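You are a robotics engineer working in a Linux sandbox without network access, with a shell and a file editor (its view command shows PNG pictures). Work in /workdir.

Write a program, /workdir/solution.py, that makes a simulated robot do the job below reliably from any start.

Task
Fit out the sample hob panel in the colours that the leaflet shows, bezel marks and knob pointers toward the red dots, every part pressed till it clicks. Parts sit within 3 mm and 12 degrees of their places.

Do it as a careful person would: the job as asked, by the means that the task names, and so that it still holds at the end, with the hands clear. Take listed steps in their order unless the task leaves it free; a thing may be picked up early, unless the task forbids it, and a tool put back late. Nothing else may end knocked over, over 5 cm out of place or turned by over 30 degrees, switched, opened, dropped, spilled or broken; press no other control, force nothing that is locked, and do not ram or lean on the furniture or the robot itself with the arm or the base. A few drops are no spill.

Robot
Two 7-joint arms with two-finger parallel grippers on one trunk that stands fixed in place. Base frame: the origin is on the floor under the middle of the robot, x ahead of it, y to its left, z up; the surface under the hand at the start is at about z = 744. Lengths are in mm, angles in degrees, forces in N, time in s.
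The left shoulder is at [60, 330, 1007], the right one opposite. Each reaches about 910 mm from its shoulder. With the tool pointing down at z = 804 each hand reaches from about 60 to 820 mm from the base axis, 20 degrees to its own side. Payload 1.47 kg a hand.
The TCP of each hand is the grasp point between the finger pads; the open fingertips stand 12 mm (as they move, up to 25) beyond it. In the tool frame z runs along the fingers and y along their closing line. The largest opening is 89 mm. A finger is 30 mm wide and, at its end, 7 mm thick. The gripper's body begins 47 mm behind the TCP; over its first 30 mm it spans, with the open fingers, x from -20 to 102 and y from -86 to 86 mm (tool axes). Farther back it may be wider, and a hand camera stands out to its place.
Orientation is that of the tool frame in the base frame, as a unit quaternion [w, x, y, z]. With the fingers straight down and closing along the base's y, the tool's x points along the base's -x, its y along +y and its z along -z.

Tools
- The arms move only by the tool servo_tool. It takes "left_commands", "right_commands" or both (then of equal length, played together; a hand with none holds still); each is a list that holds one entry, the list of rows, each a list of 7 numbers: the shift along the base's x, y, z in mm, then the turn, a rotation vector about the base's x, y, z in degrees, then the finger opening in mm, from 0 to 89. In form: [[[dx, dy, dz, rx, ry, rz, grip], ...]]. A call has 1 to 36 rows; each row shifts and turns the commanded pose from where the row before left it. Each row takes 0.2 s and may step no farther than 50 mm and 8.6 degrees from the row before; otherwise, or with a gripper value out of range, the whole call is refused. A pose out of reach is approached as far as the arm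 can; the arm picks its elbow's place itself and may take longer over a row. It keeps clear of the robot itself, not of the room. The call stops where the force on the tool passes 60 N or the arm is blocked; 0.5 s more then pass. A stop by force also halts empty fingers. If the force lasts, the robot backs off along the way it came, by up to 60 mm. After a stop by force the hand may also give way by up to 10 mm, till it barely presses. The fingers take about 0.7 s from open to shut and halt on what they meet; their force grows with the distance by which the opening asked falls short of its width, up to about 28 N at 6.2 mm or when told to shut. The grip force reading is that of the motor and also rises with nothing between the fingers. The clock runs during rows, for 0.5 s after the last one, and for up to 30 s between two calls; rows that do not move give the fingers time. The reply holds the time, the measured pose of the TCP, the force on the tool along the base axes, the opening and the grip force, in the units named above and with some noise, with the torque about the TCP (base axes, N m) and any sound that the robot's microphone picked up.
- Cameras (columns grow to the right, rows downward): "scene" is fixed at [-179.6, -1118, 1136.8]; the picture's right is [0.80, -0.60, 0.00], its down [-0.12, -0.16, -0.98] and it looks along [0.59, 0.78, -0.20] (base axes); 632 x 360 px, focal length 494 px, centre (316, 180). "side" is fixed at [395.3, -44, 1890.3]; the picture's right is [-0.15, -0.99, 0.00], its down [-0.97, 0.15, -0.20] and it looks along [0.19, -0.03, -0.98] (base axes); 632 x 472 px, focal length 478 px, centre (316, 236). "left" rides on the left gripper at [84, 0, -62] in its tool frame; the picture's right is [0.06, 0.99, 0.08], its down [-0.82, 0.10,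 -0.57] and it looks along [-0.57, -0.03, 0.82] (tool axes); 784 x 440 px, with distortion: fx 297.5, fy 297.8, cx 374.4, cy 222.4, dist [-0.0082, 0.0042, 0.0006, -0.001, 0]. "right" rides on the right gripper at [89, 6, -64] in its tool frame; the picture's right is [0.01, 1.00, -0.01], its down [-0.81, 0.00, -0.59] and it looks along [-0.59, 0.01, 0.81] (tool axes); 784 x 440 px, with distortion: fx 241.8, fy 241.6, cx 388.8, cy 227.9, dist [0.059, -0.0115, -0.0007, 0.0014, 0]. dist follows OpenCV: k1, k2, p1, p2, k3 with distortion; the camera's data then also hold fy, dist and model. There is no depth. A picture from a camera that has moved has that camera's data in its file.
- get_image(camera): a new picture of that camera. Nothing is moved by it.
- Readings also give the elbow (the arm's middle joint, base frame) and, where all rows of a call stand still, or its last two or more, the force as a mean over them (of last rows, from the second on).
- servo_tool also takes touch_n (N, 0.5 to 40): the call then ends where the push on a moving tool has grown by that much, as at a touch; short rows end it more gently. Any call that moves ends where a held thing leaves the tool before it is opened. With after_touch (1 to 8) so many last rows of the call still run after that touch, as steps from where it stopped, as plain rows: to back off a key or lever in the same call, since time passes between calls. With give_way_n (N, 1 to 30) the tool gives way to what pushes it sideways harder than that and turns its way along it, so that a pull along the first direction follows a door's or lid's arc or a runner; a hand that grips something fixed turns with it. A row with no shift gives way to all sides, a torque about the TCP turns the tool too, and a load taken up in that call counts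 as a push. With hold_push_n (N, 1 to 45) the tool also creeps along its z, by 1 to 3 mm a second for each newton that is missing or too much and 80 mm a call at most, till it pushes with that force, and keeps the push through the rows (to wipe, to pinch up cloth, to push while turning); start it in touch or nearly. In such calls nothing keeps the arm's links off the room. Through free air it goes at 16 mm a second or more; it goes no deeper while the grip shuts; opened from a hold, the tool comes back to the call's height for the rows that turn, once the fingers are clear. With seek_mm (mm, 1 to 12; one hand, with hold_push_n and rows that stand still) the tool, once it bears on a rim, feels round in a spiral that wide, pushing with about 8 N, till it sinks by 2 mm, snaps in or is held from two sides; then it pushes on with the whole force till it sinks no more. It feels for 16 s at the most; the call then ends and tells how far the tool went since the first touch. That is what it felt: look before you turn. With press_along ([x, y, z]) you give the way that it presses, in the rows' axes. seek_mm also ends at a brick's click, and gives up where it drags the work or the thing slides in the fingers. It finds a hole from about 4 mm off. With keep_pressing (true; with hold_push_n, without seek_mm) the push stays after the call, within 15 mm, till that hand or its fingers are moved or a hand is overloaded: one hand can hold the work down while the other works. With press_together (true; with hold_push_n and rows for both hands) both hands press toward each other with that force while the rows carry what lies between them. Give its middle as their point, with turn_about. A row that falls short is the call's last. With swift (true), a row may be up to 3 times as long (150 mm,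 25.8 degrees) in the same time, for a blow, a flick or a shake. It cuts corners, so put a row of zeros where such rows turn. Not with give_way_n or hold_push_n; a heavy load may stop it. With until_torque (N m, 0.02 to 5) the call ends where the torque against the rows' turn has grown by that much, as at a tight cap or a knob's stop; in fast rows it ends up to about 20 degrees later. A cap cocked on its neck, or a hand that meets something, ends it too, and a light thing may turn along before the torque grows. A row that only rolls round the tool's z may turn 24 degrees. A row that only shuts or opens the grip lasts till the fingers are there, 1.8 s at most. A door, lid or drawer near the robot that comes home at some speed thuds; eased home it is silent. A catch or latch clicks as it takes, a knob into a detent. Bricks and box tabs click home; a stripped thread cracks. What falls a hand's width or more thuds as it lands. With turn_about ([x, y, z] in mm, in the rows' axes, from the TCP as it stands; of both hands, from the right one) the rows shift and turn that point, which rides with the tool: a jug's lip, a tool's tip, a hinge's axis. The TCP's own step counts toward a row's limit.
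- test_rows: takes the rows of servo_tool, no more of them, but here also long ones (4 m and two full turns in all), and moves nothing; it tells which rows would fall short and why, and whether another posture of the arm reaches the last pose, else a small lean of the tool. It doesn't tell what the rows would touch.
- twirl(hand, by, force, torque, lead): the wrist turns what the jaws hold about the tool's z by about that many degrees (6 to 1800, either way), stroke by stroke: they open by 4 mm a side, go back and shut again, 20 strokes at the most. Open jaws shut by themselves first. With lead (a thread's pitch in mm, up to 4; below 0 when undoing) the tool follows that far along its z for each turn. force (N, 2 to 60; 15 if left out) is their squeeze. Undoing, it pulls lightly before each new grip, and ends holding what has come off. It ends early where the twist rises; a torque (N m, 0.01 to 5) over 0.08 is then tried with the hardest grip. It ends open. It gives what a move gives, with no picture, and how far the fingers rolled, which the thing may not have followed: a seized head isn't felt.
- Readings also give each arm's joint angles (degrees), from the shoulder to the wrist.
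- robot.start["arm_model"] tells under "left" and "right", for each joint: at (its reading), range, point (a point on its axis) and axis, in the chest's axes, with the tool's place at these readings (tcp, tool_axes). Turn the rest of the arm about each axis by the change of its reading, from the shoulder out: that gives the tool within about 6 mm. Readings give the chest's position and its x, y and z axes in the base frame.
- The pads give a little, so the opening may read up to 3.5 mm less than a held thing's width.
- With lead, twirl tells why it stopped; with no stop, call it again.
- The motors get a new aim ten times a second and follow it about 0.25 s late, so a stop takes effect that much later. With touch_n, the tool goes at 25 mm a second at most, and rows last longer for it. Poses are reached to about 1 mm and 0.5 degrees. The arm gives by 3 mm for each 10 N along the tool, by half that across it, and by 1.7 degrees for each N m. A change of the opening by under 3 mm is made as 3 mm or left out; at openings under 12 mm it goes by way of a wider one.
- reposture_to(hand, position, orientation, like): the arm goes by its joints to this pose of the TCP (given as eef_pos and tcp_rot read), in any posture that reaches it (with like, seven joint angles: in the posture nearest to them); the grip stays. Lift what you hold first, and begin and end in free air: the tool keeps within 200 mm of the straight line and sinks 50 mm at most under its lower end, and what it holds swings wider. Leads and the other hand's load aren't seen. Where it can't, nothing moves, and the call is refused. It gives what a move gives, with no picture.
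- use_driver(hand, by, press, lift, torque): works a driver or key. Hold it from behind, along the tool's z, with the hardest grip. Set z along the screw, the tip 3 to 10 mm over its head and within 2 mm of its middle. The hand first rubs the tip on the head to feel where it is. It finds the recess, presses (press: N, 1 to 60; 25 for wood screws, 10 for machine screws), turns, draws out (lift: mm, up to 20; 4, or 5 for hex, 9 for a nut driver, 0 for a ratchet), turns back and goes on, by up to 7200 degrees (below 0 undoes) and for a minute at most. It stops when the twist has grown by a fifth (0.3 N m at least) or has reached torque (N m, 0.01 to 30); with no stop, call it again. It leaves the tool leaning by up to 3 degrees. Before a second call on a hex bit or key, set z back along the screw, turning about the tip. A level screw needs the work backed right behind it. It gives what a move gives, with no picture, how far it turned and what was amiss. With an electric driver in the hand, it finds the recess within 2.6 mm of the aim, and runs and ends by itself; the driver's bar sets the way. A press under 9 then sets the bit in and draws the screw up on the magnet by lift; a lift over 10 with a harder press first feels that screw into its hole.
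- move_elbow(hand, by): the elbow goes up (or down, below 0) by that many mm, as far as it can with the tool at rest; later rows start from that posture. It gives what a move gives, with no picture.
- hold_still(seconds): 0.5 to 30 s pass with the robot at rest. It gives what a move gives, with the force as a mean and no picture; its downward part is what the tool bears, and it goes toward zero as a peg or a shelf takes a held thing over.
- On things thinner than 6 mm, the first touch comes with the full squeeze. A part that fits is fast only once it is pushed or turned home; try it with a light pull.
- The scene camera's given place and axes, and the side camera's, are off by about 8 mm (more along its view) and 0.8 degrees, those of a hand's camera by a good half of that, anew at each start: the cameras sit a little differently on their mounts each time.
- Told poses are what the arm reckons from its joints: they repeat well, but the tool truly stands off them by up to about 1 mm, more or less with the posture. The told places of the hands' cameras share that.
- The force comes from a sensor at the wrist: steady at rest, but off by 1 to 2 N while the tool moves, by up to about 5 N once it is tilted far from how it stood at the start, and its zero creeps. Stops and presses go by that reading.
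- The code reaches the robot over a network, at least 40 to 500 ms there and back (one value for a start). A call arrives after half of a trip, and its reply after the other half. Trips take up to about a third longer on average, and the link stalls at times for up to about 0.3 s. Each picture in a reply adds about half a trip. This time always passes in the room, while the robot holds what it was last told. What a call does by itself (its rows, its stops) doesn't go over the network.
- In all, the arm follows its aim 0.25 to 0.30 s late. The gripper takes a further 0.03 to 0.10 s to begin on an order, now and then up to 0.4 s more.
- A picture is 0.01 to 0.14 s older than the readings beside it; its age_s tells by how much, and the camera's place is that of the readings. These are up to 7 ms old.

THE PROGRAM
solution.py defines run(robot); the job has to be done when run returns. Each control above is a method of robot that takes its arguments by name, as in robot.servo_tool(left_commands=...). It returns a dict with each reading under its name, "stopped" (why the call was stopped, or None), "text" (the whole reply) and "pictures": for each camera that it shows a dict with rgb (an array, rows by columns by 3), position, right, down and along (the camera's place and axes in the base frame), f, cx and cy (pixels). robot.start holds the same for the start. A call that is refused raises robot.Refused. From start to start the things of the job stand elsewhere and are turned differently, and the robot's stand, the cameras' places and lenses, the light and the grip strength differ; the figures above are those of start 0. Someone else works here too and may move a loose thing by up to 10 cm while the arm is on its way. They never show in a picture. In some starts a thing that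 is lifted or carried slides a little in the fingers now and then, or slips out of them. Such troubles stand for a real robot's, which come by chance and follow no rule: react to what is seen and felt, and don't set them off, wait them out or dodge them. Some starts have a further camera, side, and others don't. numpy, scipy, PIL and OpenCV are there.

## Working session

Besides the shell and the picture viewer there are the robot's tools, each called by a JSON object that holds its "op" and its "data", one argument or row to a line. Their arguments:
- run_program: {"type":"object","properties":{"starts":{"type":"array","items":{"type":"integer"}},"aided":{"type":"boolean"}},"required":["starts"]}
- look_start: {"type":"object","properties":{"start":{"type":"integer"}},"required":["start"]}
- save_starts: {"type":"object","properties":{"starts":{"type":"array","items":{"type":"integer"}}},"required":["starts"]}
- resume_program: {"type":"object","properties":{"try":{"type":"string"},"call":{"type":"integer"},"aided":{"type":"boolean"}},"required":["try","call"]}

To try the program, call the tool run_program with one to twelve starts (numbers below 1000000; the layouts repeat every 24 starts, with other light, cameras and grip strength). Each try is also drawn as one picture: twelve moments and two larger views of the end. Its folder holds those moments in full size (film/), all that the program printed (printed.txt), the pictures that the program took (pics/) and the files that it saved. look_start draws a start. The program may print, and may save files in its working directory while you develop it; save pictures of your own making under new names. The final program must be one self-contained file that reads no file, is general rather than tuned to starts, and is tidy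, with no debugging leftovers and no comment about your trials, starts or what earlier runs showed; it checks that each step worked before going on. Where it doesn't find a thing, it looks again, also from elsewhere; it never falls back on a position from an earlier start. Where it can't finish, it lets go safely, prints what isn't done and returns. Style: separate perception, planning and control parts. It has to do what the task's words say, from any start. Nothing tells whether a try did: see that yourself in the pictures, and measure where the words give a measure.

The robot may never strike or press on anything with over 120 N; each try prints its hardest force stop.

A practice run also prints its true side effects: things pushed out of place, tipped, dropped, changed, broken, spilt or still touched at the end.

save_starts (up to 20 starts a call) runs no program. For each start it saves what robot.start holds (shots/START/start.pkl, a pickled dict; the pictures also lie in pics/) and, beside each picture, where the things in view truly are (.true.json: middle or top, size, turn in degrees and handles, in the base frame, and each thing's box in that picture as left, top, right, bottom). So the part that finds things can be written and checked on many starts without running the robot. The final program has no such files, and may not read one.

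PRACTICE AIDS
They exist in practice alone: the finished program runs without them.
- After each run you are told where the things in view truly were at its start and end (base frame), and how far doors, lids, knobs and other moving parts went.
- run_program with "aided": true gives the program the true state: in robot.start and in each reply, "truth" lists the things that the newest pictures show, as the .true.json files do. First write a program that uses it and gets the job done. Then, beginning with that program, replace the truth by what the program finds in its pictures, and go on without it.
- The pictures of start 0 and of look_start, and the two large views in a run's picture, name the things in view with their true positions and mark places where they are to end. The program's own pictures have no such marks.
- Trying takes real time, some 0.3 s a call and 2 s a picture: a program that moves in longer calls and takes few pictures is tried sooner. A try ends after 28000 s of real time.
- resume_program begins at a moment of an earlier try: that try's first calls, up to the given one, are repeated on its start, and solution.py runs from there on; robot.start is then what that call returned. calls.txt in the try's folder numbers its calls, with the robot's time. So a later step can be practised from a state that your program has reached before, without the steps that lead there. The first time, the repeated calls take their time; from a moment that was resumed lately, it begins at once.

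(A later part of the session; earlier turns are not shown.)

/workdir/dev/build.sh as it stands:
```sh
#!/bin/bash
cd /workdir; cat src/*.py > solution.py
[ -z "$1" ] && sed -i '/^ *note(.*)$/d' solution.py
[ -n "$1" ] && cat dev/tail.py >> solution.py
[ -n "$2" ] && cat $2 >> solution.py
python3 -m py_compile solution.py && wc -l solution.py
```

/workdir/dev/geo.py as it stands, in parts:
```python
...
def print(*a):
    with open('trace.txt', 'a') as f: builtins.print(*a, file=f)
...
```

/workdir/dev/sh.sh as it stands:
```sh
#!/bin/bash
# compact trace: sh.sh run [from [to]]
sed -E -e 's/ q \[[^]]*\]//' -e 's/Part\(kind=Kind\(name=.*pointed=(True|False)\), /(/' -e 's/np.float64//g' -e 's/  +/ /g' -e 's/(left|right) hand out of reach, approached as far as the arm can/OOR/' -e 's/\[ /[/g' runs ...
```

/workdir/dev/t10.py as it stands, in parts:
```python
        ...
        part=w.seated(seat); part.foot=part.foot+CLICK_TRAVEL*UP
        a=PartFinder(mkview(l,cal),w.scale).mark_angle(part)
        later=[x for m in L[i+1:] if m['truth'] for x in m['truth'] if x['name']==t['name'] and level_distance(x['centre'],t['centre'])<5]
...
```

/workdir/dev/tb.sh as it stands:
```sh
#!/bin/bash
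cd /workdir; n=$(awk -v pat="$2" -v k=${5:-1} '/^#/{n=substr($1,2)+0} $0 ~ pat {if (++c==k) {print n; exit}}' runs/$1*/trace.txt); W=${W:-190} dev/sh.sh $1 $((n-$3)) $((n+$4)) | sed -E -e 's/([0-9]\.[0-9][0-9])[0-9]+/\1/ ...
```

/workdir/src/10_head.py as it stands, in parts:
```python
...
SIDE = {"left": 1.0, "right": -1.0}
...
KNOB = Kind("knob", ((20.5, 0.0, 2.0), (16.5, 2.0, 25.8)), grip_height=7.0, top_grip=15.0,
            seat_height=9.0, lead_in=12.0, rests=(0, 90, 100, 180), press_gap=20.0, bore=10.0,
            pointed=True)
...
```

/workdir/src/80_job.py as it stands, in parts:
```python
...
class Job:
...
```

```bash
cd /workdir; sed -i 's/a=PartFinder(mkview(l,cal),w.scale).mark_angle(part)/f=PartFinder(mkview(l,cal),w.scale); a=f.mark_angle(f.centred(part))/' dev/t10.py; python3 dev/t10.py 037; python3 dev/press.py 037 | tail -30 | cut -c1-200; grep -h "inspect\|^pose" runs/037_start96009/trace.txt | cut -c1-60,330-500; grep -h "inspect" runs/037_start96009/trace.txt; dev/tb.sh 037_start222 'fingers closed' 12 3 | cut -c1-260
```

```text
bezel 24 meas err mean/sd/max 0.04 0.68 [1. 1. 1. 1. 1. 1.] true sd 1.33 turn (array([-1.,  0.,  1.]), array([ 1, 21,  2]))
knob 24 meas err mean/sd/max -0.17 0.51 [0.5 0.5 1.  1.  1.  1. ] true sd 1.48 turn (array([-1.,  0.,  1.]), array([ 3, 18,  3]))
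bezel 3333 2222 2433 2323 3333 3242
knob 3334 4434 2222 4555 3554 4233
cap 5555 4454 3345 3244 2222 5555
key 2 2
lens 5 5 4 5 5 2
=== bezel at place 1 Part(kind=Kind(name='bezel', sections=( inspected=False)
=== bezel at place 2 Part(kind=Kind(name='bezel', sections=(, inspected=False)
=== bezel at place 3 Part(kind=Kind(name='bezel', sections=( inspected=False)
=== bezel at place 4 Part(kind=Kind(name='bezel', sections=(, inspected=False)
=== white knob at place 2 Part(kind=Kind(name='knob', sectiocore=0.8894126415252686, hue=None, inspected=False)
inspect white knob [466.7  43.1 752.4]
pose Part(kind=Kind(name='knob', sections=((20.5, 0.0, 2.0),8836919367369364, hue=None, inspected=False)
=== white knob at place 2 Part(kind=Kind(name='knob', sectio0, spin=0.0, score=0.8836919367369364, hue=None, inspected=True)
=== purple knob at place 4 Part(kind=Kind(name='knob', sectiscore=0.9403173327445984, hue=263.9176025390625, inspected=False)
=== black knob at place 1 Part(kind=Kind(name='knob', sectio, score=0.8889594674110413, hue=None, inspected=False)
=== red knob at place 3 Part(kind=Kind(name='knob', sectionsore=0.8642171621322632, hue=3.8108582496643066, inspected=False)
=== black knob at place 1 Part(kind=Kind(name='knob', sectio0.0, spin=0.0, score=0.9036697149276733, hue=None, inspected=False)
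=== yellow cap at place 1 Part(kind=Kind(name='cap', section0.8746138215065002, hue=52.82992935180664, inspected=False)
=== blue cap at place 2 Part(kind=Kind(name='cap', sections=89996695518494, hue=224.3701629638672, inspected=False)
=== white cap at place 3 Part(kind=Kind(name='cap', sections9155614972114563, hue=None, inspected=False)
=== orange cap at place 4 Part(kind=Kind(name='cap', section0.9559040069580078, hue=27.378835678100586, inspected=False)
=== spark key Part(kind=Kind(name='spark key', sections=((11inspected=False)
=== timer lens Part(kind=Kind(name='timer lens', sections=(( hue=None, inspected=False)
=== timer lens Part(kind=Kind(name='timer lens', sections=((802801132202, hue=None, inspected=False)
=== bezel at place 1 Part(kind=Kind(name='bezel', sections=((27.0, 0.0, 9.0),), grip_height=1.0, top_grip=10.0, seat_height=0.0, lead_in=8.0, rests=(0, 90, 180), press_gap=30.0, bore=15.3, length=0.0, pointed=True), foot=array([743.7, 427.1, 742.4]), colour='', angle=80.0, tilt=0.0, spin=0.0, score=0.7074127793312073, hue=None, inspected=False)
=== bezel at place 2 Part(kind=Kind(name='bezel', sections=((27.0, 0.0, 9.0),), grip_height=1.0, top_grip=10.0, seat_height=0.0, lead_in=8.0, rests=(0, 90, 180), press_gap=30.0, bore=15.3, length=0.0, pointed=True), foot=array([452.7, 322.7, 742.4]), colour='', angle=184.0, tilt=0.0, spin=0.0, score=0.7046166658401489, hue=None, inspected=False)
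=== bezel at place 3 Part(kind=Kind(name='bezel', sections=((27.0, 0.0, 9.0),), grip_height=1.0, top_grip=10.0, seat_height=0.0, lead_in=8.0, rests=(0, 90, 180), press_gap=30.0, bore=15.3, length=0.0, pointed=True), foot=array([477.6, 183.5, 742.4]), colour='', angle=14.0, tilt=0.0, spin=0.0, score=0.6929370164871216, hue=None, inspected=False)
=== bezel at place 4 Part(kind=Kind(name='bezel', sections=((27.0, 0.0, 9.0),), grip_height=1.0, top_grip=10.0, seat_height=0.0, lead_in=8.0, rests=(0, 90, 180), press_gap=30.0, bore=15.3, length=0.0, pointed=True), foot=array([410.1,  76.6, 742.4]), colour='', angle=177.0, tilt=0.0, spin=0.0, score=0.7263991832733154, hue=None, inspected=False)
=== white knob at place 2 Part(kind=Kind(name='knob', sections=((20.5, 0.0, 2.0), (16.5, 2.0, 25.8)), grip_height=7.0, top_grip=15.0, seat_height=9.0, lead_in=12.0, rests=(0, 90, 100, 180), press_gap=20.0, bore=10.0, length=0.0, pointed=True), foot=array([466.8,   4.1, 742.4]), colour='white', angle=187.5, tilt=0.0, spin=0.0, score=0.8894126415252686, hue=None, inspected=False)
inspect white knob [466.7  43.1 752.4]
pose Part(kind=Kind(name='knob', sections=((20.5, 0.0, 2.0), (16.5, 2.0, 25.8)), grip_height=7.0, top_grip=15.0, seat_height=9.0, lead_in=12.0, rests=(0, 90, 100, 180), press_gap=20.0, bore=10.0, length=0.0, pointed=True), foot=array([467.5,  37.8, 742.4]), colour='white', angle=-103.00035577304656, tilt=0.0, spin=0.0, score=0.8836919367369364, hue=None, inspected=False)
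=== white knob at place 2 Part(kind=Kind(name='knob', sections=((20.5, 0.0, 2.0), (16.5, 2.0, 25.8)), grip_height=7.0, top_grip=15.0, seat_height=9.0, lead_in=12.0, rests=(0, 90, 100, 180), press_gap=20.0, bore=10.0, length=0.0, pointed=True), foot=array([467.5,  37.8, 742.4]), colour='white', angle=-103.00035577304656, tilt=0.0, spin=0.0, score=0.8836919367369364, hue=None, inspected=True)
=== purple knob at place 4 Part(kind=Kind(name='knob', sections=((20.5, 0.0, 2.0), (16.5, 2.0, 25.8)), grip_height=7.0, top_grip=15.0, seat_height=9.0, lead_in=12.0, rests=(0, 90, 100, 180), press_gap=20.0, bore=10.0, length=0.0, pointed=True), foot=array([393.8, -99.3, 742.4]), colour='purple', angle=96.0, tilt=0.0, spin=0.0, score=0.9403173327445984, hue=263.9176025390625, inspected=False)
=== black knob at place 1 Part(kind=Kind(name='knob', sections=((20.5, 0.0, 2.0), (16.5, 2.0, 25.8)), grip_height=7.0, top_grip=15.0, seat_height=9.0, lead_in=12.0, rests=(0, 90, 100, 180), press_gap=20.0, bore=10.0, length=0.0, pointed=True), foot=array([ 482.7, -235.3,  742.4]), colour='black', angle=273.0, tilt=0.0, spin=0.0, score=0.8889594674110413, hue=None, inspected=False)
=== red knob at place 3 Part(kind=Kind(name='knob', sections=((20.5, 0.0, 2.0), (16.5, 2.0, 25.8)), grip_height=7.0, top_grip=15.0, seat_height=9.0, lead_in=12.0, rests=(0, 90, 100, 180), press_gap=20.0, bore=10.0, length=0.0, pointed=True), foot=array([ 683.6, -216.4,  742.4]), colour='red', angle=108.0, tilt=0.0, spin=0.0, score=0.8642171621322632, hue=3.8108582496643066, inspected=False)
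=== black knob at place 1 Part(kind=Kind(name='knob', sections=((20.5, 0.0, 2.0), (16.5, 2.0, 25.8)), grip_height=7.0, top_grip=15.0, seat_height=9.0, lead_in=12.0, rests=(0, 90, 100, 180), press_gap=20.0, bore=10.0, length=0.0, pointed=True), foot=array([ 470.6, -208.7,  742.4]), colour='black', angle=281.59223898719364, tilt=0.0, spin=0.0, score=0.9036697149276733, hue=None, inspected=False)
=== yellow cap at place 1 Part(kind=Kind(name='cap', sections=((10.0, 0.0, 7.0), (13.2, 7.0, 12.3)), grip_height=5.0, top_grip=5.0, seat_height=28.1, lead_in=6.7, rests=(0, 65, 90, 180), press_gap=0.0, bore=0.0, length=0.0, pointed=False), foot=array([666. ,  76.2, 742.4]), colour='yellow', angle=0.0, tilt=0.0, spin=0.0, score=0.8746138215065002, hue=52.82992935180664, inspected=False)
=== blue cap at place 2 Part(kind=Kind(name='cap', sections=((10.0, 0.0, 7.0), (13.2, 7.0, 12.3)), grip_height=5.0, top_grip=5.0, seat_height=28.1, lead_in=6.7, rests=(0, 65, 90, 180), press_gap=0.0, bore=0.0, length=0.0, pointed=False), foot=array([671.4, 356.6, 742.4]), colour='blue', angle=0.0, tilt=0.0, spin=0.0, score=0.8589996695518494, hue=224.3701629638672, inspected=False)
=== white cap at place 3 Part(kind=Kind(name='cap', sections=((10.0, 0.0, 7.0), (13.2, 7.0, 12.3)), grip_height=5.0, top_grip=5.0, seat_height=28.1, lead_in=6.7, rests=(0, 65, 90, 180), press_gap=0.0, bore=0.0, length=0.0, pointed=False), foot=array([561. , 367.3, 742.4]), colour='white', angle=0.0, tilt=0.0, spin=0.0, score=0.9155614972114563, hue=None, inspected=False)
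=== orange cap at place 4 Part(kind=Kind(name='cap', sections=((10.0, 0.0, 7.0), (13.2, 7.0, 12.3)), grip_height=5.0, top_grip=5.0, seat_height=28.1, lead_in=6.7, rests=(0, 65, 90, 180), press_gap=0.0, bore=0.0, length=0.0, pointed=False), foot=array([621.9, 432.9, 742.4]), colour='orange', angle=0.0, tilt=0.0, spin=0.0, score=0.9559040069580078, hue=27.378835678100586, inspected=False)
=== spark key Part(kind=Kind(name='spark key', sections=((11.0, 0.0, 17.2),), grip_height=3.0, top_grip=8.0, seat_height=0.0, lead_in=11.5, rests=(0, 90, 180), press_gap=0.0, bore=0.0, length=0.0, pointed=False), foot=array([ 551.8, -295.8,  742.4]), colour='', angle=0.0, tilt=0.0, spin=0.0, score=0.8896987438201904, hue=None, inspected=False)
=== timer lens Part(kind=Kind(name='timer lens', sections=((17.0, 0.0, 15.0),), grip_height=5.0, top_grip=11.0, seat_height=0.5, lead_in=4.5, rests=(0, 90), press_gap=0.0, bore=0.0, length=52.0, pointed=False), foot=array([ 761.5, -245.9,  742.4]), colour='', angle=np.float64(66.0), tilt=0.0, spin=0.0, score=0.9521092772483826, hue=None, inspected=False)
=== timer lens Part(kind=Kind(name='timer lens', sections=((17.0, 0.0, 15.0),), grip_height=5.0, top_grip=11.0, seat_height=0.5, lead_in=4.5, rests=(0, 90), press_gap=0.0, bore=0.0, length=52.0, pointed=False), foot=array([ 729.3, -247.5,  742.4]), colour='', angle=np.float64(82.01520671992876), tilt=0.0, spin=0.0, score=0.9177802801132202, hue=None, inspected=False)
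#322 r  [493.5 -29.4 833.1] F [-0.5 0. 0.3] g 88.7 
#323 look 43 tour centre cap [-11.8, 0.8, 86.1] rel 161 yaw -109.0 tilt 0
#324 r  [512.8 -29.3 833.1] F [-0.6 0. 0.1] g 88.7 
#325 look 44 tour centre cap [-7.2, -1.0, 86.5] rel -19 yaw -109.0 tilt 0
#326 r  [503.2 -39.4 833.7] F [-0.4 -0.1 0.3] g 88.7 
#327 look 45 tour centre cap [-10.3, -2.2, 86.5] rel 71 yaw -109.0 tilt 0
STRAY 43 45 blue cap
pose (([504.1, -29.7, 741.9]), colour='blue', angle=-179.93, tilt=180.0, spin=0.0, score=0.77, inspected=False)
=== blue cap at place 2 (([504.1, -29.7, 741.9]), colour='blue', angle=-179.93, tilt=180.0, spin=0.0, score=0.77, inspected=True)
#328 r  [502.9 -39.4 912. ] F [-0.5 -0.1 0.1] g 88.7 
#329 r reposture_to  [503.5 -39.4 912.5] F [-0.6 -0.2 0.1] g 88.7 hand=right position=[503.2, -39.4, 911.88] orientation=[0.0, 0.70, -0.70, 0.
#330 r  [503.6 -29.4 813.2] F [-0.7 0. 0.4] g 46.4 
#331 r  [503.5 -29.2 812.4] F [-0.6 0. 0.5] g 36.5 
#332 r  [504.2 -29.4 782.9] F [-0.3 0. 0.5] g 36.5 
#333 r  [503.8 -29.7 772.3] F [-0.8 0. 0.2] g 36.5 touch_n=5.0 
#334 r  [503.7 -29.8 772.3] F [-0.6 0.1 0.6] g 24.4 
TROUBLE the fingers closed to 24.4 mm on the blue cap
#335 r  [503.7 -29.8 772.2] F [-0.6 -0.1 0.3] g 32.5 
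#336 r  [503.3 -29.4 856.5] F [-0.4 -0.1 0.3] g 32.5 
#337 r  [428.8 -28.7 918.3] F [-0.6 -0.3 0.5] g 88.7 
```

```bash
cd /workdir && d=runs/028_start96009; k=$(ls $d/pics/*.png | grep -v '/000_' | grep -n "/187_left" | cut -d: -f1); grep get_image $d/calls.txt | sed -n ${k}p; cat dev/mkarm.py > dev/e5.py; cat >> dev/e5.py <<'E'
_plan=plan_steps
def plan_steps(*a):
    steps=_plan(*a)
    for s in steps[0]: s.filled=s.clicked=True
    return steps
_do=Job.do_step
Job.do_step=lambda s,step: _do(s,step) if step[0].kind is KNOB else None
_run2=run
class _R:
    def __init__(s,r):
        s.r=r; s.Refused=r.Refused
        s.start={**r.start,'arm_model':_MODEL,'pictures':{h:r.get_image(camera=h)['pictures'][h] for h in SIDE}}
    def __getattr__(s,n): return getattr(s.r,n)
def run(robot): _run2(_R(robot))
E
dev/build.sh dev dev/e5.py
```

```text
155 253.5 s get_image
2437 solution.py
```

{"op": "resume_program", "data": {
  "try": "028_start96009",
  "call": 154,
  "aided": true
}}

```text
start 96009: the program ran to its end; ended at 638 s after 214 calls; force stops 0; side effects: none; picture: runs/038_start96009/film.png
truly, at the start (base frame, mm): knob bezel middle [409.0, 77.0, 747.0], turned 88.0 degrees; knob bezel middle [477.0, 184.0, 747.0], turned -78.0 degrees; knob bezel middle [745.0, 427.0, 747.0], turned -8.0 degrees; knob bezel middle [452.0, 324.0, 747.0], turned 97.0 degrees; hob knob middle [482.0, -238.0, 756.0], turned -175.0 degrees; hob knob middle [468.0, 3.0, 756.0], turned 97.0 degrees; hob knob middle [684.0, -218.0, 756.0], turned 18.0 degrees; hob knob middle [393.0, -99.0, 756.0], turned 5.0 degrees; centre cap middle [667.0, 76.0, 749.0], turned 56.0 degrees; centre cap middle [671.0, 357.0, 749.0], turned 139.0 degrees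; centre cap middle [562.0, 367.0, 749.0], turned 158.0 degrees; centre cap middle [622.0, 434.0, 749.0], turned -178.0 degrees; timer lens middle [763.0, -246.0, 750.0], turned -114.0 degrees; spark key middle [552.0, -298.0, 751.0], turned -136.0 degrees
truly, at the end (base frame, mm): knob bezel middle [569.0, 28.0, 771.0], turned -87.0 degrees; knob bezel middle [567.0, 103.0, 771.0], turned -89.0 degrees; knob bezel middle [562.0, 252.0, 771.0], turned -89.0 degrees; knob bezel middle [564.0, 177.0, 771.0], turned -89.0 degrees; hob knob middle [562.0, 252.0, 790.0], turned -90.0 degrees; hob knob middle [564.0, 177.0, 790.0], turned -89.0 degrees; hob knob middle [567.0, 103.0, 790.0], turned -88.0 degrees; hob knob middle [569.0, 28.0, 790.0], turned -86.0 degrees; centre cap middle [667.0, 76.0, 749.0], turned 56.0 degrees; centre cap middle [671.0, 357.0, 749.0], turned 139.0 degrees; centre cap middle [562.0, 367.0, 749.0], turned 158.0 degrees; centre cap middle [622.0, 434.0, 749.0], turned -178.0 degrees; timer lens middle [763.0, -246.0, 750.0], turned -114.0 degrees; spark key middle [552.0, -298.0, 751.0], turned -136.0 degrees
Trying again: the white knob is not where it was.
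Not done: yellow cap at place 1, blue cap at place 2, white cap at place 3, orange cap at place 4, spark key, timer lens.
panel (array([561.6, 252. , 766.2]), np.float64(-87.9), np.float64(1.065))
```

```bash
cd /workdir && dev/build.sh && python3 dev/unused.py && cp solution.py dev/solution_v3.py && diff dev/solution_v2.py solution.py; grep -n "note(\|truth\|open(" solution.py
```

```text
2353 solution.py
unused def run
undefined set()
28a29
> DECK = ((-160.0, 160.0), (-475.0, 475.0), (665.0, 742.0))  # the box that the arms stand on
62a64
>     bore: float = 0.0    # radius of the hole in its top
84c86
<              lead_in=8.0, rests=(0, 90, 180), press_gap=30.0, pointed=True)
---
>              lead_in=8.0, rests=(0, 90, 180), press_gap=30.0, bore=15.3, pointed=True)
86c88,89
<             seat_height=9.0, lead_in=12.0, rests=(0, 90, 100, 180), pointed=True)
---
>             seat_height=9.0, lead_in=12.0, rests=(0, 90, 100, 180), press_gap=20.0, bore=10.0,
>             pointed=True)
94d96
< BEZEL_BORE = 15.3
765c767
<                 bore = outline(rim(BEZEL_BORE, kind.height))
---
>                 bore = outline(rim(kind.bore, kind.height))
825a828,836
>     def centred(self, part):
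>         """The part shifted a little, so that the rim of its bore lies on the edge that is seen."""
>         span = np.arange(-2.5, 2.6, 0.2)
>         shifts = level_grid(span, span).reshape(-1, 3)
>         circles = top_circles(part, self.scale, part.kind.bore + np.array([-0.5, 0.5]))
>         inner, outer = (self.view.sample(self.hues.level, circle[::4] + shifts[:, None])
>                         for circle in circles)
>         return replace(part, foot=part.foot + shifts[np.sqrt(abs(outer - inner)).mean(axis=1).argmax()])
> 
921c932
<                       if world.on_table(point)
---
>                       if world.on_table(point, off_deck=50.0)
935c946
<             bore = face + (face.mean(axis=0) - face) * (1 - BEZEL_BORE / BEZEL.radius)
---
>             bore = face + (face.mean(axis=0) - face) * (1 - BEZEL.bore / BEZEL.radius)
1102c1113
<     def on_table(self, points):
---
>     def on_table(self, points, off_deck=110.0):
1107c1118
<         return ((behind < np.where(beside, 120.0, 0.0)) & (points[..., 0] > 270.0)
---
>         return ((behind < np.where(beside, 120.0, 0.0)) & (points[..., 0] > DECK[0][1] + off_deck)
1124,1125c1135,1136
<         of_panel = {"dim": self.panel.black_pieces, "ivory": [self.panel.stud]}
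<         return [self.leaflet.corners, *solids, *of_panel.get(look, [])]
---
>         fixed = {"dim": [*self.panel.black_pieces, box_corners(*DECK)], "ivory": [self.panel.stud]}
>         return [self.leaflet.corners, *solids, *fixed.get(look, [])]
1552,1558c1563,1565
< def press_yaw(hand, part, yaw):
<     """The yaw nearest to this one at which shut fingers keep off a knob's pointer."""
<     if part.kind is not KNOB:
<         return yaw
<     ahead = azimuth(hand, part.foot)
<     return min((part.angle + 75.0, part.angle - 75.0),
<                key=lambda option: abs(wrap(option - ahead) - 0.7 * wrap(yaw - ahead)))
---
> def working_yaw(part, yaw):
>     """The tool's yaw over a seated part; over a knob, the fingers stand astride its pointer."""
>     return part.angle if part.kind is KNOB else yaw
2209,2212c2216,2218
<             if part.kind is KNOB:
<                 arm.follow([replace(above, yaw=part.angle + np.clip(wrap(arm.stance.yaw - part.angle),
<                                                                     -40.0, 40.0))])
<             angle = PartFinder(arm.look(), world.scale).mark_angle(part)
---
>             arm.follow([replace(above, yaw=working_yaw(part, arm.stance.yaw))])
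>             finder = PartFinder(arm.look(), world.scale)
>             angle = finder.mark_angle(finder.centred(part))
2244c2250
<             top.yaw = press_yaw(arm.hand, part, top.yaw)
---
>             top.yaw = working_yaw(part, top.yaw)
```

{"op": "run_program", "data": {
  "starts": [600000,601201,602402,603603,604804,606005,607206,608407,609608,610809,612010,613211]
}}

```text
start 600000: the program ran to its end; ended at 765 s after 415 calls; force stops 0; side effects: none; picture: runs/039_start600000/film.png
truly, at the start (base frame, mm): knob bezel middle [619.0, 202.0, 749.0], turned -166.0 degrees; knob bezel middle [754.0, -365.0, 749.0], turned 163.0 degrees; knob bezel middle [775.0, 14.0, 749.0], turned -65.0 degrees; knob bezel middle [732.0, 380.0, 749.0], turned 136.0 degrees; hob knob middle [546.0, -368.0, 758.0], turned 71.0 degrees; hob knob middle [404.0, -131.0, 758.0], turned 174.0 degrees; hob knob middle [577.0, -513.0, 758.0], turned -67.0 degrees; hob knob middle [650.0, -334.0, 758.0], turned 147.0 degrees; centre cap middle [613.0, 350.0, 751.0], turned -36.0 degrees; centre cap middle [795.0, 136.0, 751.0], turned -118.0 degrees; centre cap middle [718.0, -156.0, 751.0], turned -110.0 degrees; centre cap middle [524.0, -98.0, 751.0], turned 146.0 degrees; timer lens middle [494.0, 183.0, 752.0], turned -106.0 degrees; spark key middle [433.0, -295.0, 753.0], turned 142.0 degrees
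truly, at the end (base frame, mm): knob bezel middle [603.0, 89.0, 772.0], turned -94.0 degrees; knob bezel middle [595.0, -126.0, 772.0], turned -90.0 degrees; knob bezel middle [598.0, -54.0, 772.0], turned -94.0 degrees; knob bezel middle [600.0, 17.0, 772.0], turned -91.0 degrees; hob knob middle [603.0, 89.0, 790.0], turned -90.0 degrees; hob knob middle [600.0, 17.0, 790.0], turned -91.0 degrees; hob knob middle [598.0, -54.0, 790.0], turned -92.0 degrees; hob knob middle [595.0, -126.0, 790.0], turned -91.0 degrees; centre cap middle [603.0, 89.0, 802.0], turned -52.0 degrees; centre cap middle [600.0, 17.0, 802.0], turned -108.0 degrees; centre cap middle [598.0, -54.0, 802.0], turned -96.0 degrees; centre cap middle [595.0, -126.0, 802.0], turned 159.0 degrees; timer lens middle [593.0, -198.0, 775.0], turned -92.0 degrees; spark key middle [591.0, -251.0, 776.0], turned -145.0 degrees
All parts have clicked home.

start 601201: the program ran to its end; ended at 805 s after 504 calls; force stops 0; side effects: none; picture: runs/039_start601201/film.png
truly, at the start (base frame, mm): knob bezel middle [485.0, 520.0, 743.0], turned 1.0 degrees; knob bezel middle [604.0, 345.0, 743.0], turned 74.0 degrees; knob bezel middle [667.0, 494.0, 743.0], turned 78.0 degrees; knob bezel middle [724.0, 406.0, 743.0], turned -79.0 degrees; hob knob middle [718.0, 51.0, 751.0], turned -136.0 degrees; hob knob middle [498.0, -17.0, 751.0], turned 119.0 degrees; hob knob middle [459.0, -278.0, 751.0], turned -5.0 degrees; hob knob middle [796.0, 4.0, 751.0], turned 158.0 degrees; centre cap middle [776.0, -118.0, 744.0], turned -114.0 degrees; centre cap middle [450.0, 294.0, 744.0], turned 40.0 degrees; centre cap middle [799.0, 292.0, 744.0], turned -114.0 degrees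; centre cap middle [794.0, -245.0, 744.0], turned 74.0 degrees; timer lens middle [746.0, 156.0, 746.0], turned -178.0 degrees; spark key middle [617.0, -410.0, 747.0], turned -33.0 degrees
truly, at the end (base frame, mm): knob bezel middle [632.0, 95.0, 764.0], turned -89.0 degrees; knob bezel middle [625.0, 232.0, 764.0], turned -88.0 degrees; knob bezel middle [628.0, 163.0, 764.0], turned -89.0 degrees; knob bezel middle [635.0, 27.0, 764.0], turned -91.0 degrees; hob knob middle [625.0, 232.0, 782.0], turned -87.0 degrees; hob knob middle [628.0, 163.0, 782.0], turned -88.0 degrees; hob knob middle [632.0, 95.0, 782.0], turned -87.0 degrees; hob knob middle [635.0, 27.0, 782.0], turned -86.0 degrees; centre cap middle [625.0, 232.0, 793.0], turned -114.0 degrees; centre cap middle [628.0, 163.0, 793.0], turned 28.0 degrees; centre cap middle [632.0, 95.0, 793.0], turned -110.0 degrees; centre cap middle [635.0, 27.0, 793.0], turned 70.0 degrees; timer lens middle [639.0, -41.0, 768.0], turned 93.0 degrees; spark key middle [641.0, -92.0, 770.0], turned 45.0 degrees
Trying again: the bezel is not between the fingers.
All parts have clicked home.

start 602402: the program ran to its end; ended at 691 s after 391 calls; force stops 0; side effects: none; picture: runs/039_start602402/film.png
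truly, at the start (base frame, mm): knob bezel middle [416.0, 332.0, 737.0], turned 83.0 degrees; knob bezel middle [738.0, 168.0, 737.0], turned -110.0 degrees; knob bezel middle [716.0, -88.0, 737.0], turned 139.0 degrees; knob bezel middle [447.0, -6.0, 737.0], turned 77.0 degrees; hob knob middle [661.0, -248.0, 746.0], turned 172.0 degrees; hob knob middle [584.0, -311.0, 746.0], turned 48.0 degrees; hob knob middle [696.0, -441.0, 746.0], turned -11.0 degrees; hob knob middle [664.0, -140.0, 746.0], turned -47.0 degrees; centre cap middle [497.0, 146.0, 739.0], turned 83.0 degrees; centre cap middle [675.0, 98.0, 739.0], turned -68.0 degrees; centre cap middle [779.0, -260.0, 739.0], turned 97.0 degrees; centre cap middle [744.0, 311.0, 739.0], turned 32.0 degrees; timer lens middle [587.0, 302.0, 740.0], turned -37.0 degrees; spark key middle [364.0, -184.0, 741.0], turned 23.0 degrees
truly, at the end (base frame, mm): knob bezel middle [572.0, 183.0, 759.0], turned -89.0 degrees; knob bezel middle [575.0, 114.0, 759.0], turned -89.0 degrees; knob bezel middle [580.0, -25.0, 759.0], turned -88.0 degrees; knob bezel middle [577.0, 44.0, 759.0], turned -90.0 degrees; hob knob middle [572.0, 183.0, 777.0], turned -88.0 degrees; hob knob middle [575.0, 114.0, 777.0], turned -86.0 degrees; hob knob middle [577.0, 44.0, 777.0], turned -88.0 degrees; hob knob middle [580.0, -25.0, 777.0], turned -90.0 degrees; centre cap middle [572.0, 183.0, 789.0], turned 69.0 degrees; centre cap middle [575.0, 114.0, 789.0], turned -70.0 degrees; centre cap middle [577.0, 44.0, 789.0], turned 120.0 degrees; centre cap middle [580.0, -25.0, 789.0], turned -31.0 degrees; timer lens middle [582.0, -95.0, 762.0], turned -88.0 degrees; spark key middle [584.0, -146.0, 764.0], turned 81.0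 degrees
All parts have clicked home.

start 603603: the program ran to its end; ended at 833 s after 475 calls; force stops 0; side effects: none; picture: runs/039_start603603/film.png
truly, at the start (base frame, mm): knob bezel middle [732.0, 268.0, 741.0], turned 155.0 degrees; knob bezel middle [622.0, 541.0, 741.0], turned -58.0 degrees; knob bezel middle [709.0, 402.0, 741.0], turned 149.0 degrees; knob bezel middle [698.0, 81.0, 741.0], turned -64.0 degrees; hob knob middle [700.0, -167.0, 750.0], turned -19.0 degrees; hob knob middle [719.0, -105.0, 750.0], turned 3.0 degrees; hob knob middle [713.0, -265.0, 750.0], turned -97.0 degrees; hob knob middle [485.0, -170.0, 750.0], turned -126.0 degrees; centre cap middle [558.0, -263.0, 743.0], turned -114.0 degrees; centre cap middle [784.0, -1.0, 743.0], turned -169.0 degrees; centre cap middle [862.0, -293.0, 743.0], turned -178.0 degrees; centre cap middle [467.0, 55.0, 743.0], turned -164.0 degrees; timer lens middle [432.0, 224.0, 744.0], turned 155.0 degrees; spark key middle [501.0, -3.0, 745.0], turned 130.0 degrees
truly, at the end (base frame, mm): knob bezel middle [579.0, 81.0, 764.0], turned -84.0 degrees; knob bezel middle [564.0, 228.0, 764.0], turned -84.0 degrees; knob bezel middle [571.0, 155.0, 764.0], turned -83.0 degrees; knob bezel middle [586.0, 7.0, 764.0], turned -84.0 degrees; hob knob middle [564.0, 228.0, 783.0], turned -83.0 degrees; hob knob middle [571.0, 155.0, 783.0], turned -82.0 degrees; hob knob middle [579.0, 81.0, 783.0], turned -84.0 degrees; hob knob middle [586.0, 7.0, 783.0], turned -85.0 degrees; centre cap middle [564.0, 228.0, 796.0], turned -105.0 degrees; centre cap middle [571.0, 155.0, 796.0], turned -154.0 degrees; centre cap middle [579.0, 81.0, 796.0], turned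 -173.0 degrees; centre cap middle [586.0, 7.0, 796.0], turned -173.0 degrees; timer lens middle [594.0, -66.0, 768.0], turned 96.0 degrees; spark key middle [600.0, -121.0, 769.0], turned 71.0 degrees
Trying again: the bezel is not between the fingers.
All parts have clicked home.

start 604804: the program ran to its end; ended at 795 s after 408 calls; force stops 0; side effects: none; picture: runs/039_start604804/film.png
truly, at the start (base frame, mm): knob bezel middle [433.0, 416.0, 746.0], turned -173.0 degrees; knob bezel middle [613.0, 592.0, 746.0], turned -51.0 degrees; knob bezel middle [734.0, 259.0, 746.0], turned -52.0 degrees; knob bezel middle [799.0, 431.0, 746.0], turned -6.0 degrees; hob knob middle [510.0, 123.0, 755.0], turned 109.0 degrees; hob knob middle [724.0, 147.0, 755.0], turned 88.0 degrees; hob knob middle [548.0, -21.0, 755.0], turned 158.0 degrees; hob knob middle [501.0, -213.0, 755.0], turned 153.0 degrees; centre cap middle [438.0, 280.0, 748.0], turned -159.0 degrees; centre cap middle [697.0, 446.0, 748.0], turned -79.0 degrees; centre cap middle [750.0, 22.0, 748.0], turned 76.0 degrees; centre cap middle [712.0, 65.0, 748.0], turned -112.0 degrees; timer lens middle [496.0, 489.0, 749.0], turned 73.0 degrees; spark key middle [701.0, -121.0, 750.0], turned 89.0 degrees
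truly, at the end (base frame, mm): knob bezel middle [618.0, 261.0, 769.0], turned -80.0 degrees; knob bezel middle [606.0, 333.0, 769.0], turned -80.0 degrees; knob bezel middle [641.0, 116.0, 769.0], turned -81.0 degrees; knob bezel middle [630.0, 189.0, 769.0], turned -83.0 degrees; hob knob middle [606.0, 333.0, 788.0], turned -78.0 degrees; hob knob middle [618.0, 261.0, 788.0], turned -80.0 degrees; hob knob middle [630.0, 189.0, 788.0], turned -81.0 degrees; hob knob middle [641.0, 116.0, 788.0], turned -80.0 degrees; centre cap middle [606.0, 333.0, 800.0], turned -176.0 degrees; centre cap middle [618.0, 261.0, 800.0], turned -83.0 degrees; centre cap middle [630.0, 189.0, 800.0], turned 80.0 degrees; centre cap middle [641.0, 116.0, 800.0], turned -119.0 degrees; timer lens middle [653.0, 44.0, 773.0], turned -81.0 degrees; spark key middle [662.0, -10.0, 775.0], turned 172.0 degrees
All parts have clicked home.

start 606005: the program ran to its end; ended at 799 s after 418 calls; force stops 0; side effects: none; picture: runs/039_start606005/film.png
truly, at the start (base frame, mm): knob bezel middle [646.0, 124.0, 738.0], turned 53.0 degrees; knob bezel middle [526.0, 425.0, 738.0], turned 77.0 degrees; knob bezel middle [534.0, 307.0, 738.0], turned 88.0 degrees; knob bezel middle [455.0, 46.0, 738.0], turned -11.0 degrees; hob knob middle [622.0, -401.0, 747.0], turned -149.0 degrees; hob knob middle [735.0, -1.0, 747.0], turned 176.0 degrees; hob knob middle [834.0, -277.0, 747.0], turned 167.0 degrees; hob knob middle [418.0, -343.0, 747.0], turned -160.0 degrees; centre cap middle [548.0, 225.0, 739.0], turned 21.0 degrees; centre cap middle [647.0, 338.0, 739.0], turned 113.0 degrees; centre cap middle [777.0, -99.0, 739.0], turned -84.0 degrees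; centre cap middle [506.0, -65.0, 739.0], turned 69.0 degrees; timer lens middle [663.0, 52.0, 741.0], turned 61.0 degrees; spark key middle [689.0, -260.0, 742.0], turned 29.0 degrees
truly, at the end (base frame, mm): knob bezel middle [572.0, 11.0, 760.0], turned -86.0 degrees; knob bezel middle [559.0, 153.0, 760.0], turned -86.0 degrees; knob bezel middle [566.0, 82.0, 760.0], turned -86.0 degrees; knob bezel middle [579.0, -60.0, 760.0], turned -86.0 degrees; hob knob middle [559.0, 153.0, 778.0], turned -85.0 degrees; hob knob middle [566.0, 82.0, 778.0], turned -86.0 degrees; hob knob middle [572.0, 11.0, 778.0], turned -85.0 degrees; hob knob middle [579.0, -60.0, 778.0], turned -85.0 degrees; centre cap middle [559.0, 153.0, 790.0], turned 91.0 degrees; centre cap middle [566.0, 82.0, 790.0], turned 114.0 degrees; centre cap middle [572.0, 11.0, 790.0], turned -66.0 degrees; centre cap middle [579.0, -60.0, 790.0], turned 60.0 degrees; timer lens middle [585.0, -130.0, 764.0], turned 95.0 degrees; spark key middle [590.0, -183.0, 766.0], turned 89.0 degrees
Trying again: the white knob is not where it was.
All parts have clicked home.

start 607206: the program ran to its end; ended at 883 s after 464 calls; force stops 0; side effects: none; picture: runs/039_start607206/film.png
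truly, at the start (base frame, mm): knob bezel middle [564.0, 138.0, 745.0], turned -58.0 degrees; knob bezel middle [624.0, 553.0, 745.0], turned 6.0 degrees; knob bezel middle [727.0, 209.0, 745.0], turned -124.0 degrees; knob bezel middle [540.0, -26.0, 745.0], turned -11.0 degrees; hob knob middle [472.0, 117.0, 753.0], turned -91.0 degrees; hob knob middle [805.0, -65.0, 753.0], turned 54.0 degrees; hob knob middle [546.0, -272.0, 753.0], turned -96.0 degrees; hob knob middle [610.0, -215.0, 753.0], turned 109.0 degrees; centre cap middle [758.0, 130.0, 747.0], turned 94.0 degrees; centre cap middle [457.0, -106.0, 747.0], turned -118.0 degrees; centre cap middle [734.0, -73.0, 747.0], turned -96.0 degrees; centre cap middle [810.0, 338.0, 747.0], turned 165.0 degrees; timer lens middle [718.0, 303.0, 748.0], turned 119.0 degrees; spark key middle [838.0, 157.0, 749.0], turned -37.0 degrees
truly, at the end (base frame, mm): knob bezel middle [630.0, 71.0, 766.0], turned -99.0 degrees; knob bezel middle [646.0, 201.0, 766.0], turned -99.0 degrees; knob bezel middle [638.0, 136.0, 766.0], turned -95.0 degrees; knob bezel middle [621.0, 6.0, 766.0], turned -97.0 degrees; hob knob middle [646.0, 201.0, 783.0], turned -97.0 degrees; hob knob middle [638.0, 136.0, 783.0], turned -96.0 degrees; hob knob middle [630.0, 71.0, 783.0], turned -96.0 degrees; hob knob middle [621.0, 6.0, 783.0], turned -96.0 degrees; centre cap middle [646.0, 201.0, 794.0], turned 88.0 degrees; centre cap middle [638.0, 136.0, 794.0], turned -130.0 degrees; centre cap middle [630.0, 71.0, 794.0], turned -90.0 degrees; centre cap middle [621.0, 6.0, 794.0], turned 167.0 degrees; timer lens middle [613.0, -59.0, 769.0], turned 82.0 degrees; spark key middle [607.0, -108.0, 771.0], turned -119.0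 degrees
All parts have clicked home.

start 608407: the program ran to its end; ended at 732 s after 402 calls; force stops 0; side effects: none; picture: runs/039_start608407/film.png
truly, at the start (base frame, mm): knob bezel middle [685.0, 83.0, 746.0], turned -20.0 degrees; knob bezel middle [668.0, -193.0, 746.0], turned -35.0 degrees; knob bezel middle [758.0, 9.0, 746.0], turned -31.0 degrees; knob bezel middle [782.0, 264.0, 746.0], turned -30.0 degrees; hob knob middle [428.0, -252.0, 755.0], turned -99.0 degrees; hob knob middle [679.0, -279.0, 755.0], turned 156.0 degrees; hob knob middle [496.0, -502.0, 755.0], turned -49.0 degrees; hob knob middle [440.0, -308.0, 755.0], turned 23.0 degrees; centre cap middle [774.0, 435.0, 748.0], turned 61.0 degrees; centre cap middle [669.0, 281.0, 748.0], turned 78.0 degrees; centre cap middle [491.0, 263.0, 748.0], turned -89.0 degrees; centre cap middle [429.0, 42.0, 748.0], turned 152.0 degrees; timer lens middle [739.0, 193.0, 749.0], turned -18.0 degrees; spark key middle [410.0, -53.0, 750.0], turned -94.0 degrees
truly, at the end (base frame, mm): knob bezel middle [584.0, 81.0, 769.0], turned -97.0 degrees; knob bezel middle [571.0, -61.0, 769.0], turned -96.0 degrees; knob bezel middle [577.0, 10.0, 769.0], turned -97.0 degrees; knob bezel middle [590.0, 152.0, 769.0], turned -96.0 degrees; hob knob middle [590.0, 152.0, 787.0], turned -96.0 degrees; hob knob middle [584.0, 81.0, 787.0], turned -95.0 degrees; hob knob middle [577.0, 10.0, 787.0], turned -94.0 degrees; hob knob middle [571.0, -61.0, 787.0], turned -95.0 degrees; centre cap middle [590.0, 152.0, 799.0], turned 61.0 degrees; centre cap middle [584.0, 81.0, 799.0], turned 79.0 degrees; centre cap middle [577.0, 10.0, 799.0], turned -90.0 degrees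; centre cap middle [571.0, -61.0, 799.0], turned 152.0 degrees; timer lens middle [564.0, -132.0, 772.0], turned -95.0 degrees; spark key middle [560.0, -185.0, 773.0], turned -25.0 degrees
Trying again: the bezel has slipped out of the fingers.
All parts have clicked home.

start 609608: the program ran to its end; ended at 730 s after 452 calls; force stops 0; side effects: none; picture: runs/039_start609608/film.png
truly, at the start (base frame, mm): knob bezel middle [729.0, -62.0, 739.0], turned -162.0 degrees; knob bezel middle [734.0, 198.0, 739.0], turned 81.0 degrees; knob bezel middle [735.0, 293.0, 739.0], turned -87.0 degrees; knob bezel middle [702.0, 385.0, 739.0], turned -9.0 degrees; hob knob middle [828.0, -316.0, 748.0], turned 134.0 degrees; hob knob middle [573.0, -512.0, 748.0], turned -99.0 degrees; hob knob middle [668.0, -380.0, 748.0], turned -177.0 degrees; hob knob middle [725.0, -298.0, 748.0], turned 131.0 degrees; centre cap middle [694.0, -481.0, 740.0], turned -166.0 degrees; centre cap middle [697.0, 51.0, 740.0], turned 170.0 degrees; centre cap middle [572.0, 445.0, 740.0], turned -170.0 degrees; centre cap middle [623.0, 305.0, 740.0], turned 120.0 degrees; timer lens middle [654.0, 253.0, 742.0], turned 26.0 degrees; spark key middle [472.0, 92.0, 743.0], turned -45.0 degrees
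truly, at the end (base frame, mm): knob bezel middle [657.0, -113.0, 762.0], turned -79.0 degrees; knob bezel middle [645.0, -41.0, 762.0], turned -81.0 degrees; knob bezel middle [633.0, 32.0, 762.0], turned -82.0 degrees; knob bezel middle [621.0, 104.0, 762.0], turned -81.0 degrees; hob knob middle [621.0, 104.0, 781.0], turned -80.0 degrees; hob knob middle [633.0, 32.0, 781.0], turned -82.0 degrees; hob knob middle [645.0, -41.0, 781.0], turned -80.0 degrees; hob knob middle [657.0, -113.0, 781.0], turned -80.0 degrees; centre cap middle [621.0, 104.0, 793.0], turned -152.0 degrees; centre cap middle [633.0, 32.0, 793.0], turned 156.0 degrees; centre cap middle [645.0, -41.0, 793.0], turned -175.0 degrees; centre cap middle [657.0, -113.0, 793.0], turned 126.0 degrees; timer lens middle [669.0, -185.0, 766.0], turned 99.0 degrees; spark key middle [678.0, -239.0, 767.0], turned -111.0 degrees
All parts have clicked home.

start 610809: the program ran to its end; ended at 780 s after 453 calls; force stops 0; side effects: none; picture: runs/039_start610809/film.png
truly, at the start (base frame, mm): knob bezel middle [409.0, 77.0, 747.0], turned 88.0 degrees; knob bezel middle [477.0, 184.0, 747.0], turned -78.0 degrees; knob bezel middle [745.0, 427.0, 747.0], turned -8.0 degrees; knob bezel middle [452.0, 324.0, 747.0], turned 97.0 degrees; hob knob middle [482.0, -238.0, 756.0], turned -175.0 degrees; hob knob middle [468.0, 3.0, 756.0], turned 97.0 degrees; hob knob middle [684.0, -218.0, 756.0], turned 18.0 degrees; hob knob middle [393.0, -99.0, 756.0], turned 5.0 degrees; centre cap middle [667.0, 77.0, 749.0], turned 56.0 degrees; centre cap middle [671.0, 357.0, 749.0], turned 139.0 degrees; centre cap middle [562.0, 367.0, 749.0], turned 158.0 degrees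; centre cap middle [622.0, 434.0, 749.0], turned -178.0 degrees; timer lens middle [763.0, -246.0, 750.0], turned -114.0 degrees; spark key middle [552.0, -298.0, 751.0], turned -136.0 degrees
truly, at the end (base frame, mm): knob bezel middle [569.0, 28.0, 771.0], turned -90.0 degrees; knob bezel middle [564.0, 178.0, 771.0], turned -89.0 degrees; knob bezel middle [562.0, 252.0, 771.0], turned -89.0 degrees; knob bezel middle [567.0, 103.0, 771.0], turned -89.0 degrees; hob knob middle [562.0, 252.0, 790.0], turned -90.0 degrees; hob knob middle [564.0, 178.0, 790.0], turned -92.0 degrees; hob knob middle [567.0, 103.0, 790.0], turned -87.0 degrees; hob knob middle [569.0, 28.0, 790.0], turned -89.0 degrees; centre cap middle [562.0, 252.0, 802.0], turned 43.0 degrees; centre cap middle [564.0, 178.0, 802.0], turned 137.0 degrees; centre cap middle [567.0, 103.0, 802.0], turned 156.0 degrees; centre cap middle [569.0, 28.0, 802.0], turned 179.0 degrees; timer lens middle [572.0, -46.0, 774.0], turned -88.0 degrees; spark key middle [574.0, -101.0, 775.0], turned -59.0 degrees
Trying again: the bezel has slipped out of the fingers.
All parts have clicked home.

start 612010: the program ran to its end; ended at 775 s after 442 calls; force stops 0; side effects: none; picture: runs/039_start612010/film.png
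truly, at the start (base frame, mm): knob bezel middle [476.0, 77.0, 752.0], turned -13.0 degrees; knob bezel middle [843.0, 188.0, 752.0], turned -27.0 degrees; knob bezel middle [547.0, 191.0, 752.0], turned 106.0 degrees; knob bezel middle [787.0, 106.0, 752.0], turned 180.0 degrees; hob knob middle [649.0, -210.0, 760.0], turned 144.0 degrees; hob knob middle [406.0, -266.0, 760.0], turned -164.0 degrees; hob knob middle [687.0, -317.0, 760.0], turned -74.0 degrees; hob knob middle [584.0, -401.0, 760.0], turned -148.0 degrees; centre cap middle [763.0, -39.0, 753.0], turned -117.0 degrees; centre cap middle [622.0, -130.0, 753.0], turned 73.0 degrees; centre cap middle [456.0, -50.0, 753.0], turned -171.0 degrees; centre cap middle [745.0, -139.0, 753.0], turned -13.0 degrees; timer lens middle [680.0, -6.0, 755.0], turned 41.0 degrees; spark key middle [631.0, -65.0, 756.0], turned 13.0 degrees
truly, at the end (base frame, mm): knob bezel middle [569.0, -18.0, 773.0], turned -92.0 degrees; knob bezel middle [563.0, -86.0, 773.0], turned -96.0 degrees; knob bezel middle [575.0, 50.0, 773.0], turned -93.0 degrees; knob bezel middle [558.0, -155.0, 773.0], turned -96.0 degrees; hob knob middle [575.0, 50.0, 791.0], turned -93.0 degrees; hob knob middle [569.0, -18.0, 791.0], turned -96.0 degrees; hob knob middle [563.0, -86.0, 791.0], turned -95.0 degrees; hob knob middle [558.0, -155.0, 791.0], turned -96.0 degrees; centre cap middle [575.0, 50.0, 803.0], turned -114.0 degrees; centre cap middle [569.0, -18.0, 803.0], turned 86.0 degrees; centre cap middle [563.0, -86.0, 803.0], turned -171.0 degrees; centre cap middle [558.0, -155.0, 803.0], turned -7.0 degrees; timer lens middle [552.0, -223.0, 777.0], turned 85.0 degrees; spark key middle [548.0, -274.0, 778.0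], turned 82.0 degrees
Trying again: the purple knob is not where it was.
All parts have clicked home.

start 613211: the program ran to its end; ended at 910 s after 442 calls; force stops 0; side effects: none; picture: runs/039_start613211/film.png
truly, at the start (base frame, mm): knob bezel middle [674.0, 396.0, 745.0], turned 133.0 degrees; knob bezel middle [542.0, 588.0, 745.0], turned -96.0 degrees; knob bezel middle [469.0, 240.0, 745.0], turned -162.0 degrees; knob bezel middle [661.0, 484.0, 745.0], turned -23.0 degrees; hob knob middle [455.0, -4.0, 754.0], turned 70.0 degrees; hob knob middle [737.0, -31.0, 754.0], turned 141.0 degrees; hob knob middle [477.0, -160.0, 754.0], turned 78.0 degrees; hob knob middle [728.0, -109.0, 754.0], turned -125.0 degrees; centre cap middle [551.0, 388.0, 747.0], turned 158.0 degrees; centre cap middle [705.0, 199.0, 747.0], turned 13.0 degrees; centre cap middle [546.0, -106.0, 747.0], turned -149.0 degrees; centre cap middle [713.0, 97.0, 747.0], turned 27.0 degrees; timer lens middle [835.0, 11.0, 748.0], turned -72.0 degrees; spark key middle [830.0, 493.0, 749.0], turned -82.0 degrees
truly, at the end (base frame, mm): knob bezel middle [626.0, 158.0, 768.0], turned -84.0 degrees; knob bezel middle [614.0, 300.0, 768.0], turned -87.0 degrees; knob bezel middle [632.0, 86.0, 768.0], turned -86.0 degrees; knob bezel middle [620.0, 229.0, 768.0], turned -85.0 degrees; hob knob middle [614.0, 300.0, 786.0], turned -82.0 degrees; hob knob middle [620.0, 229.0, 786.0], turned -85.0 degrees; hob knob middle [626.0, 158.0, 786.0], turned -87.0 degrees; hob knob middle [632.0, 86.0, 786.0], turned -86.0 degrees; centre cap middle [614.0, 300.0, 798.0], turned -153.0 degrees; centre cap middle [620.0, 229.0, 798.0], turned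 -1.0 degrees; centre cap middle [626.0, 158.0, 798.0], turned -149.0 degrees; centre cap middle [632.0, 86.0, 798.0], turned 17.0 degrees; timer lens middle [638.0, 15.0, 771.0], turned -85.0 degrees; spark key middle [643.0, -38.0, 774.0], turned -140.0 degrees
Trying again: the black knob is not where it was.
Trying again: the spark key is not where it was.
All parts have clicked home.
```

```bash
cd /workdir; ls runs/039_start600000/film | tr '\n' ' '; python3 -c "
import cv2,glob
for f in sorted(glob.glob('runs/039_start600000/film/*'))[-3:]: print(f, cv2.imread(f).shape if f.endswith('png') else '')
print(cv2.imread('runs/039_start600000/film.png').shape)"
```

```text
00_0s.png 01_26s.png 02_66s.png 03_94s.png 04_136s.png 05_173s.png 06_246s.png 07_313s.png 08_437s.png 09_549s.png 10_716s.png 11_765s.png runs/039_start600000/film/09_549s.png (400, 640, 3)
runs/039_start600000/film/10_716s.png (400, 640, 3)
runs/039_start600000/film/11_765s.png (400, 640, 3)
(1000, 1280, 3)
```

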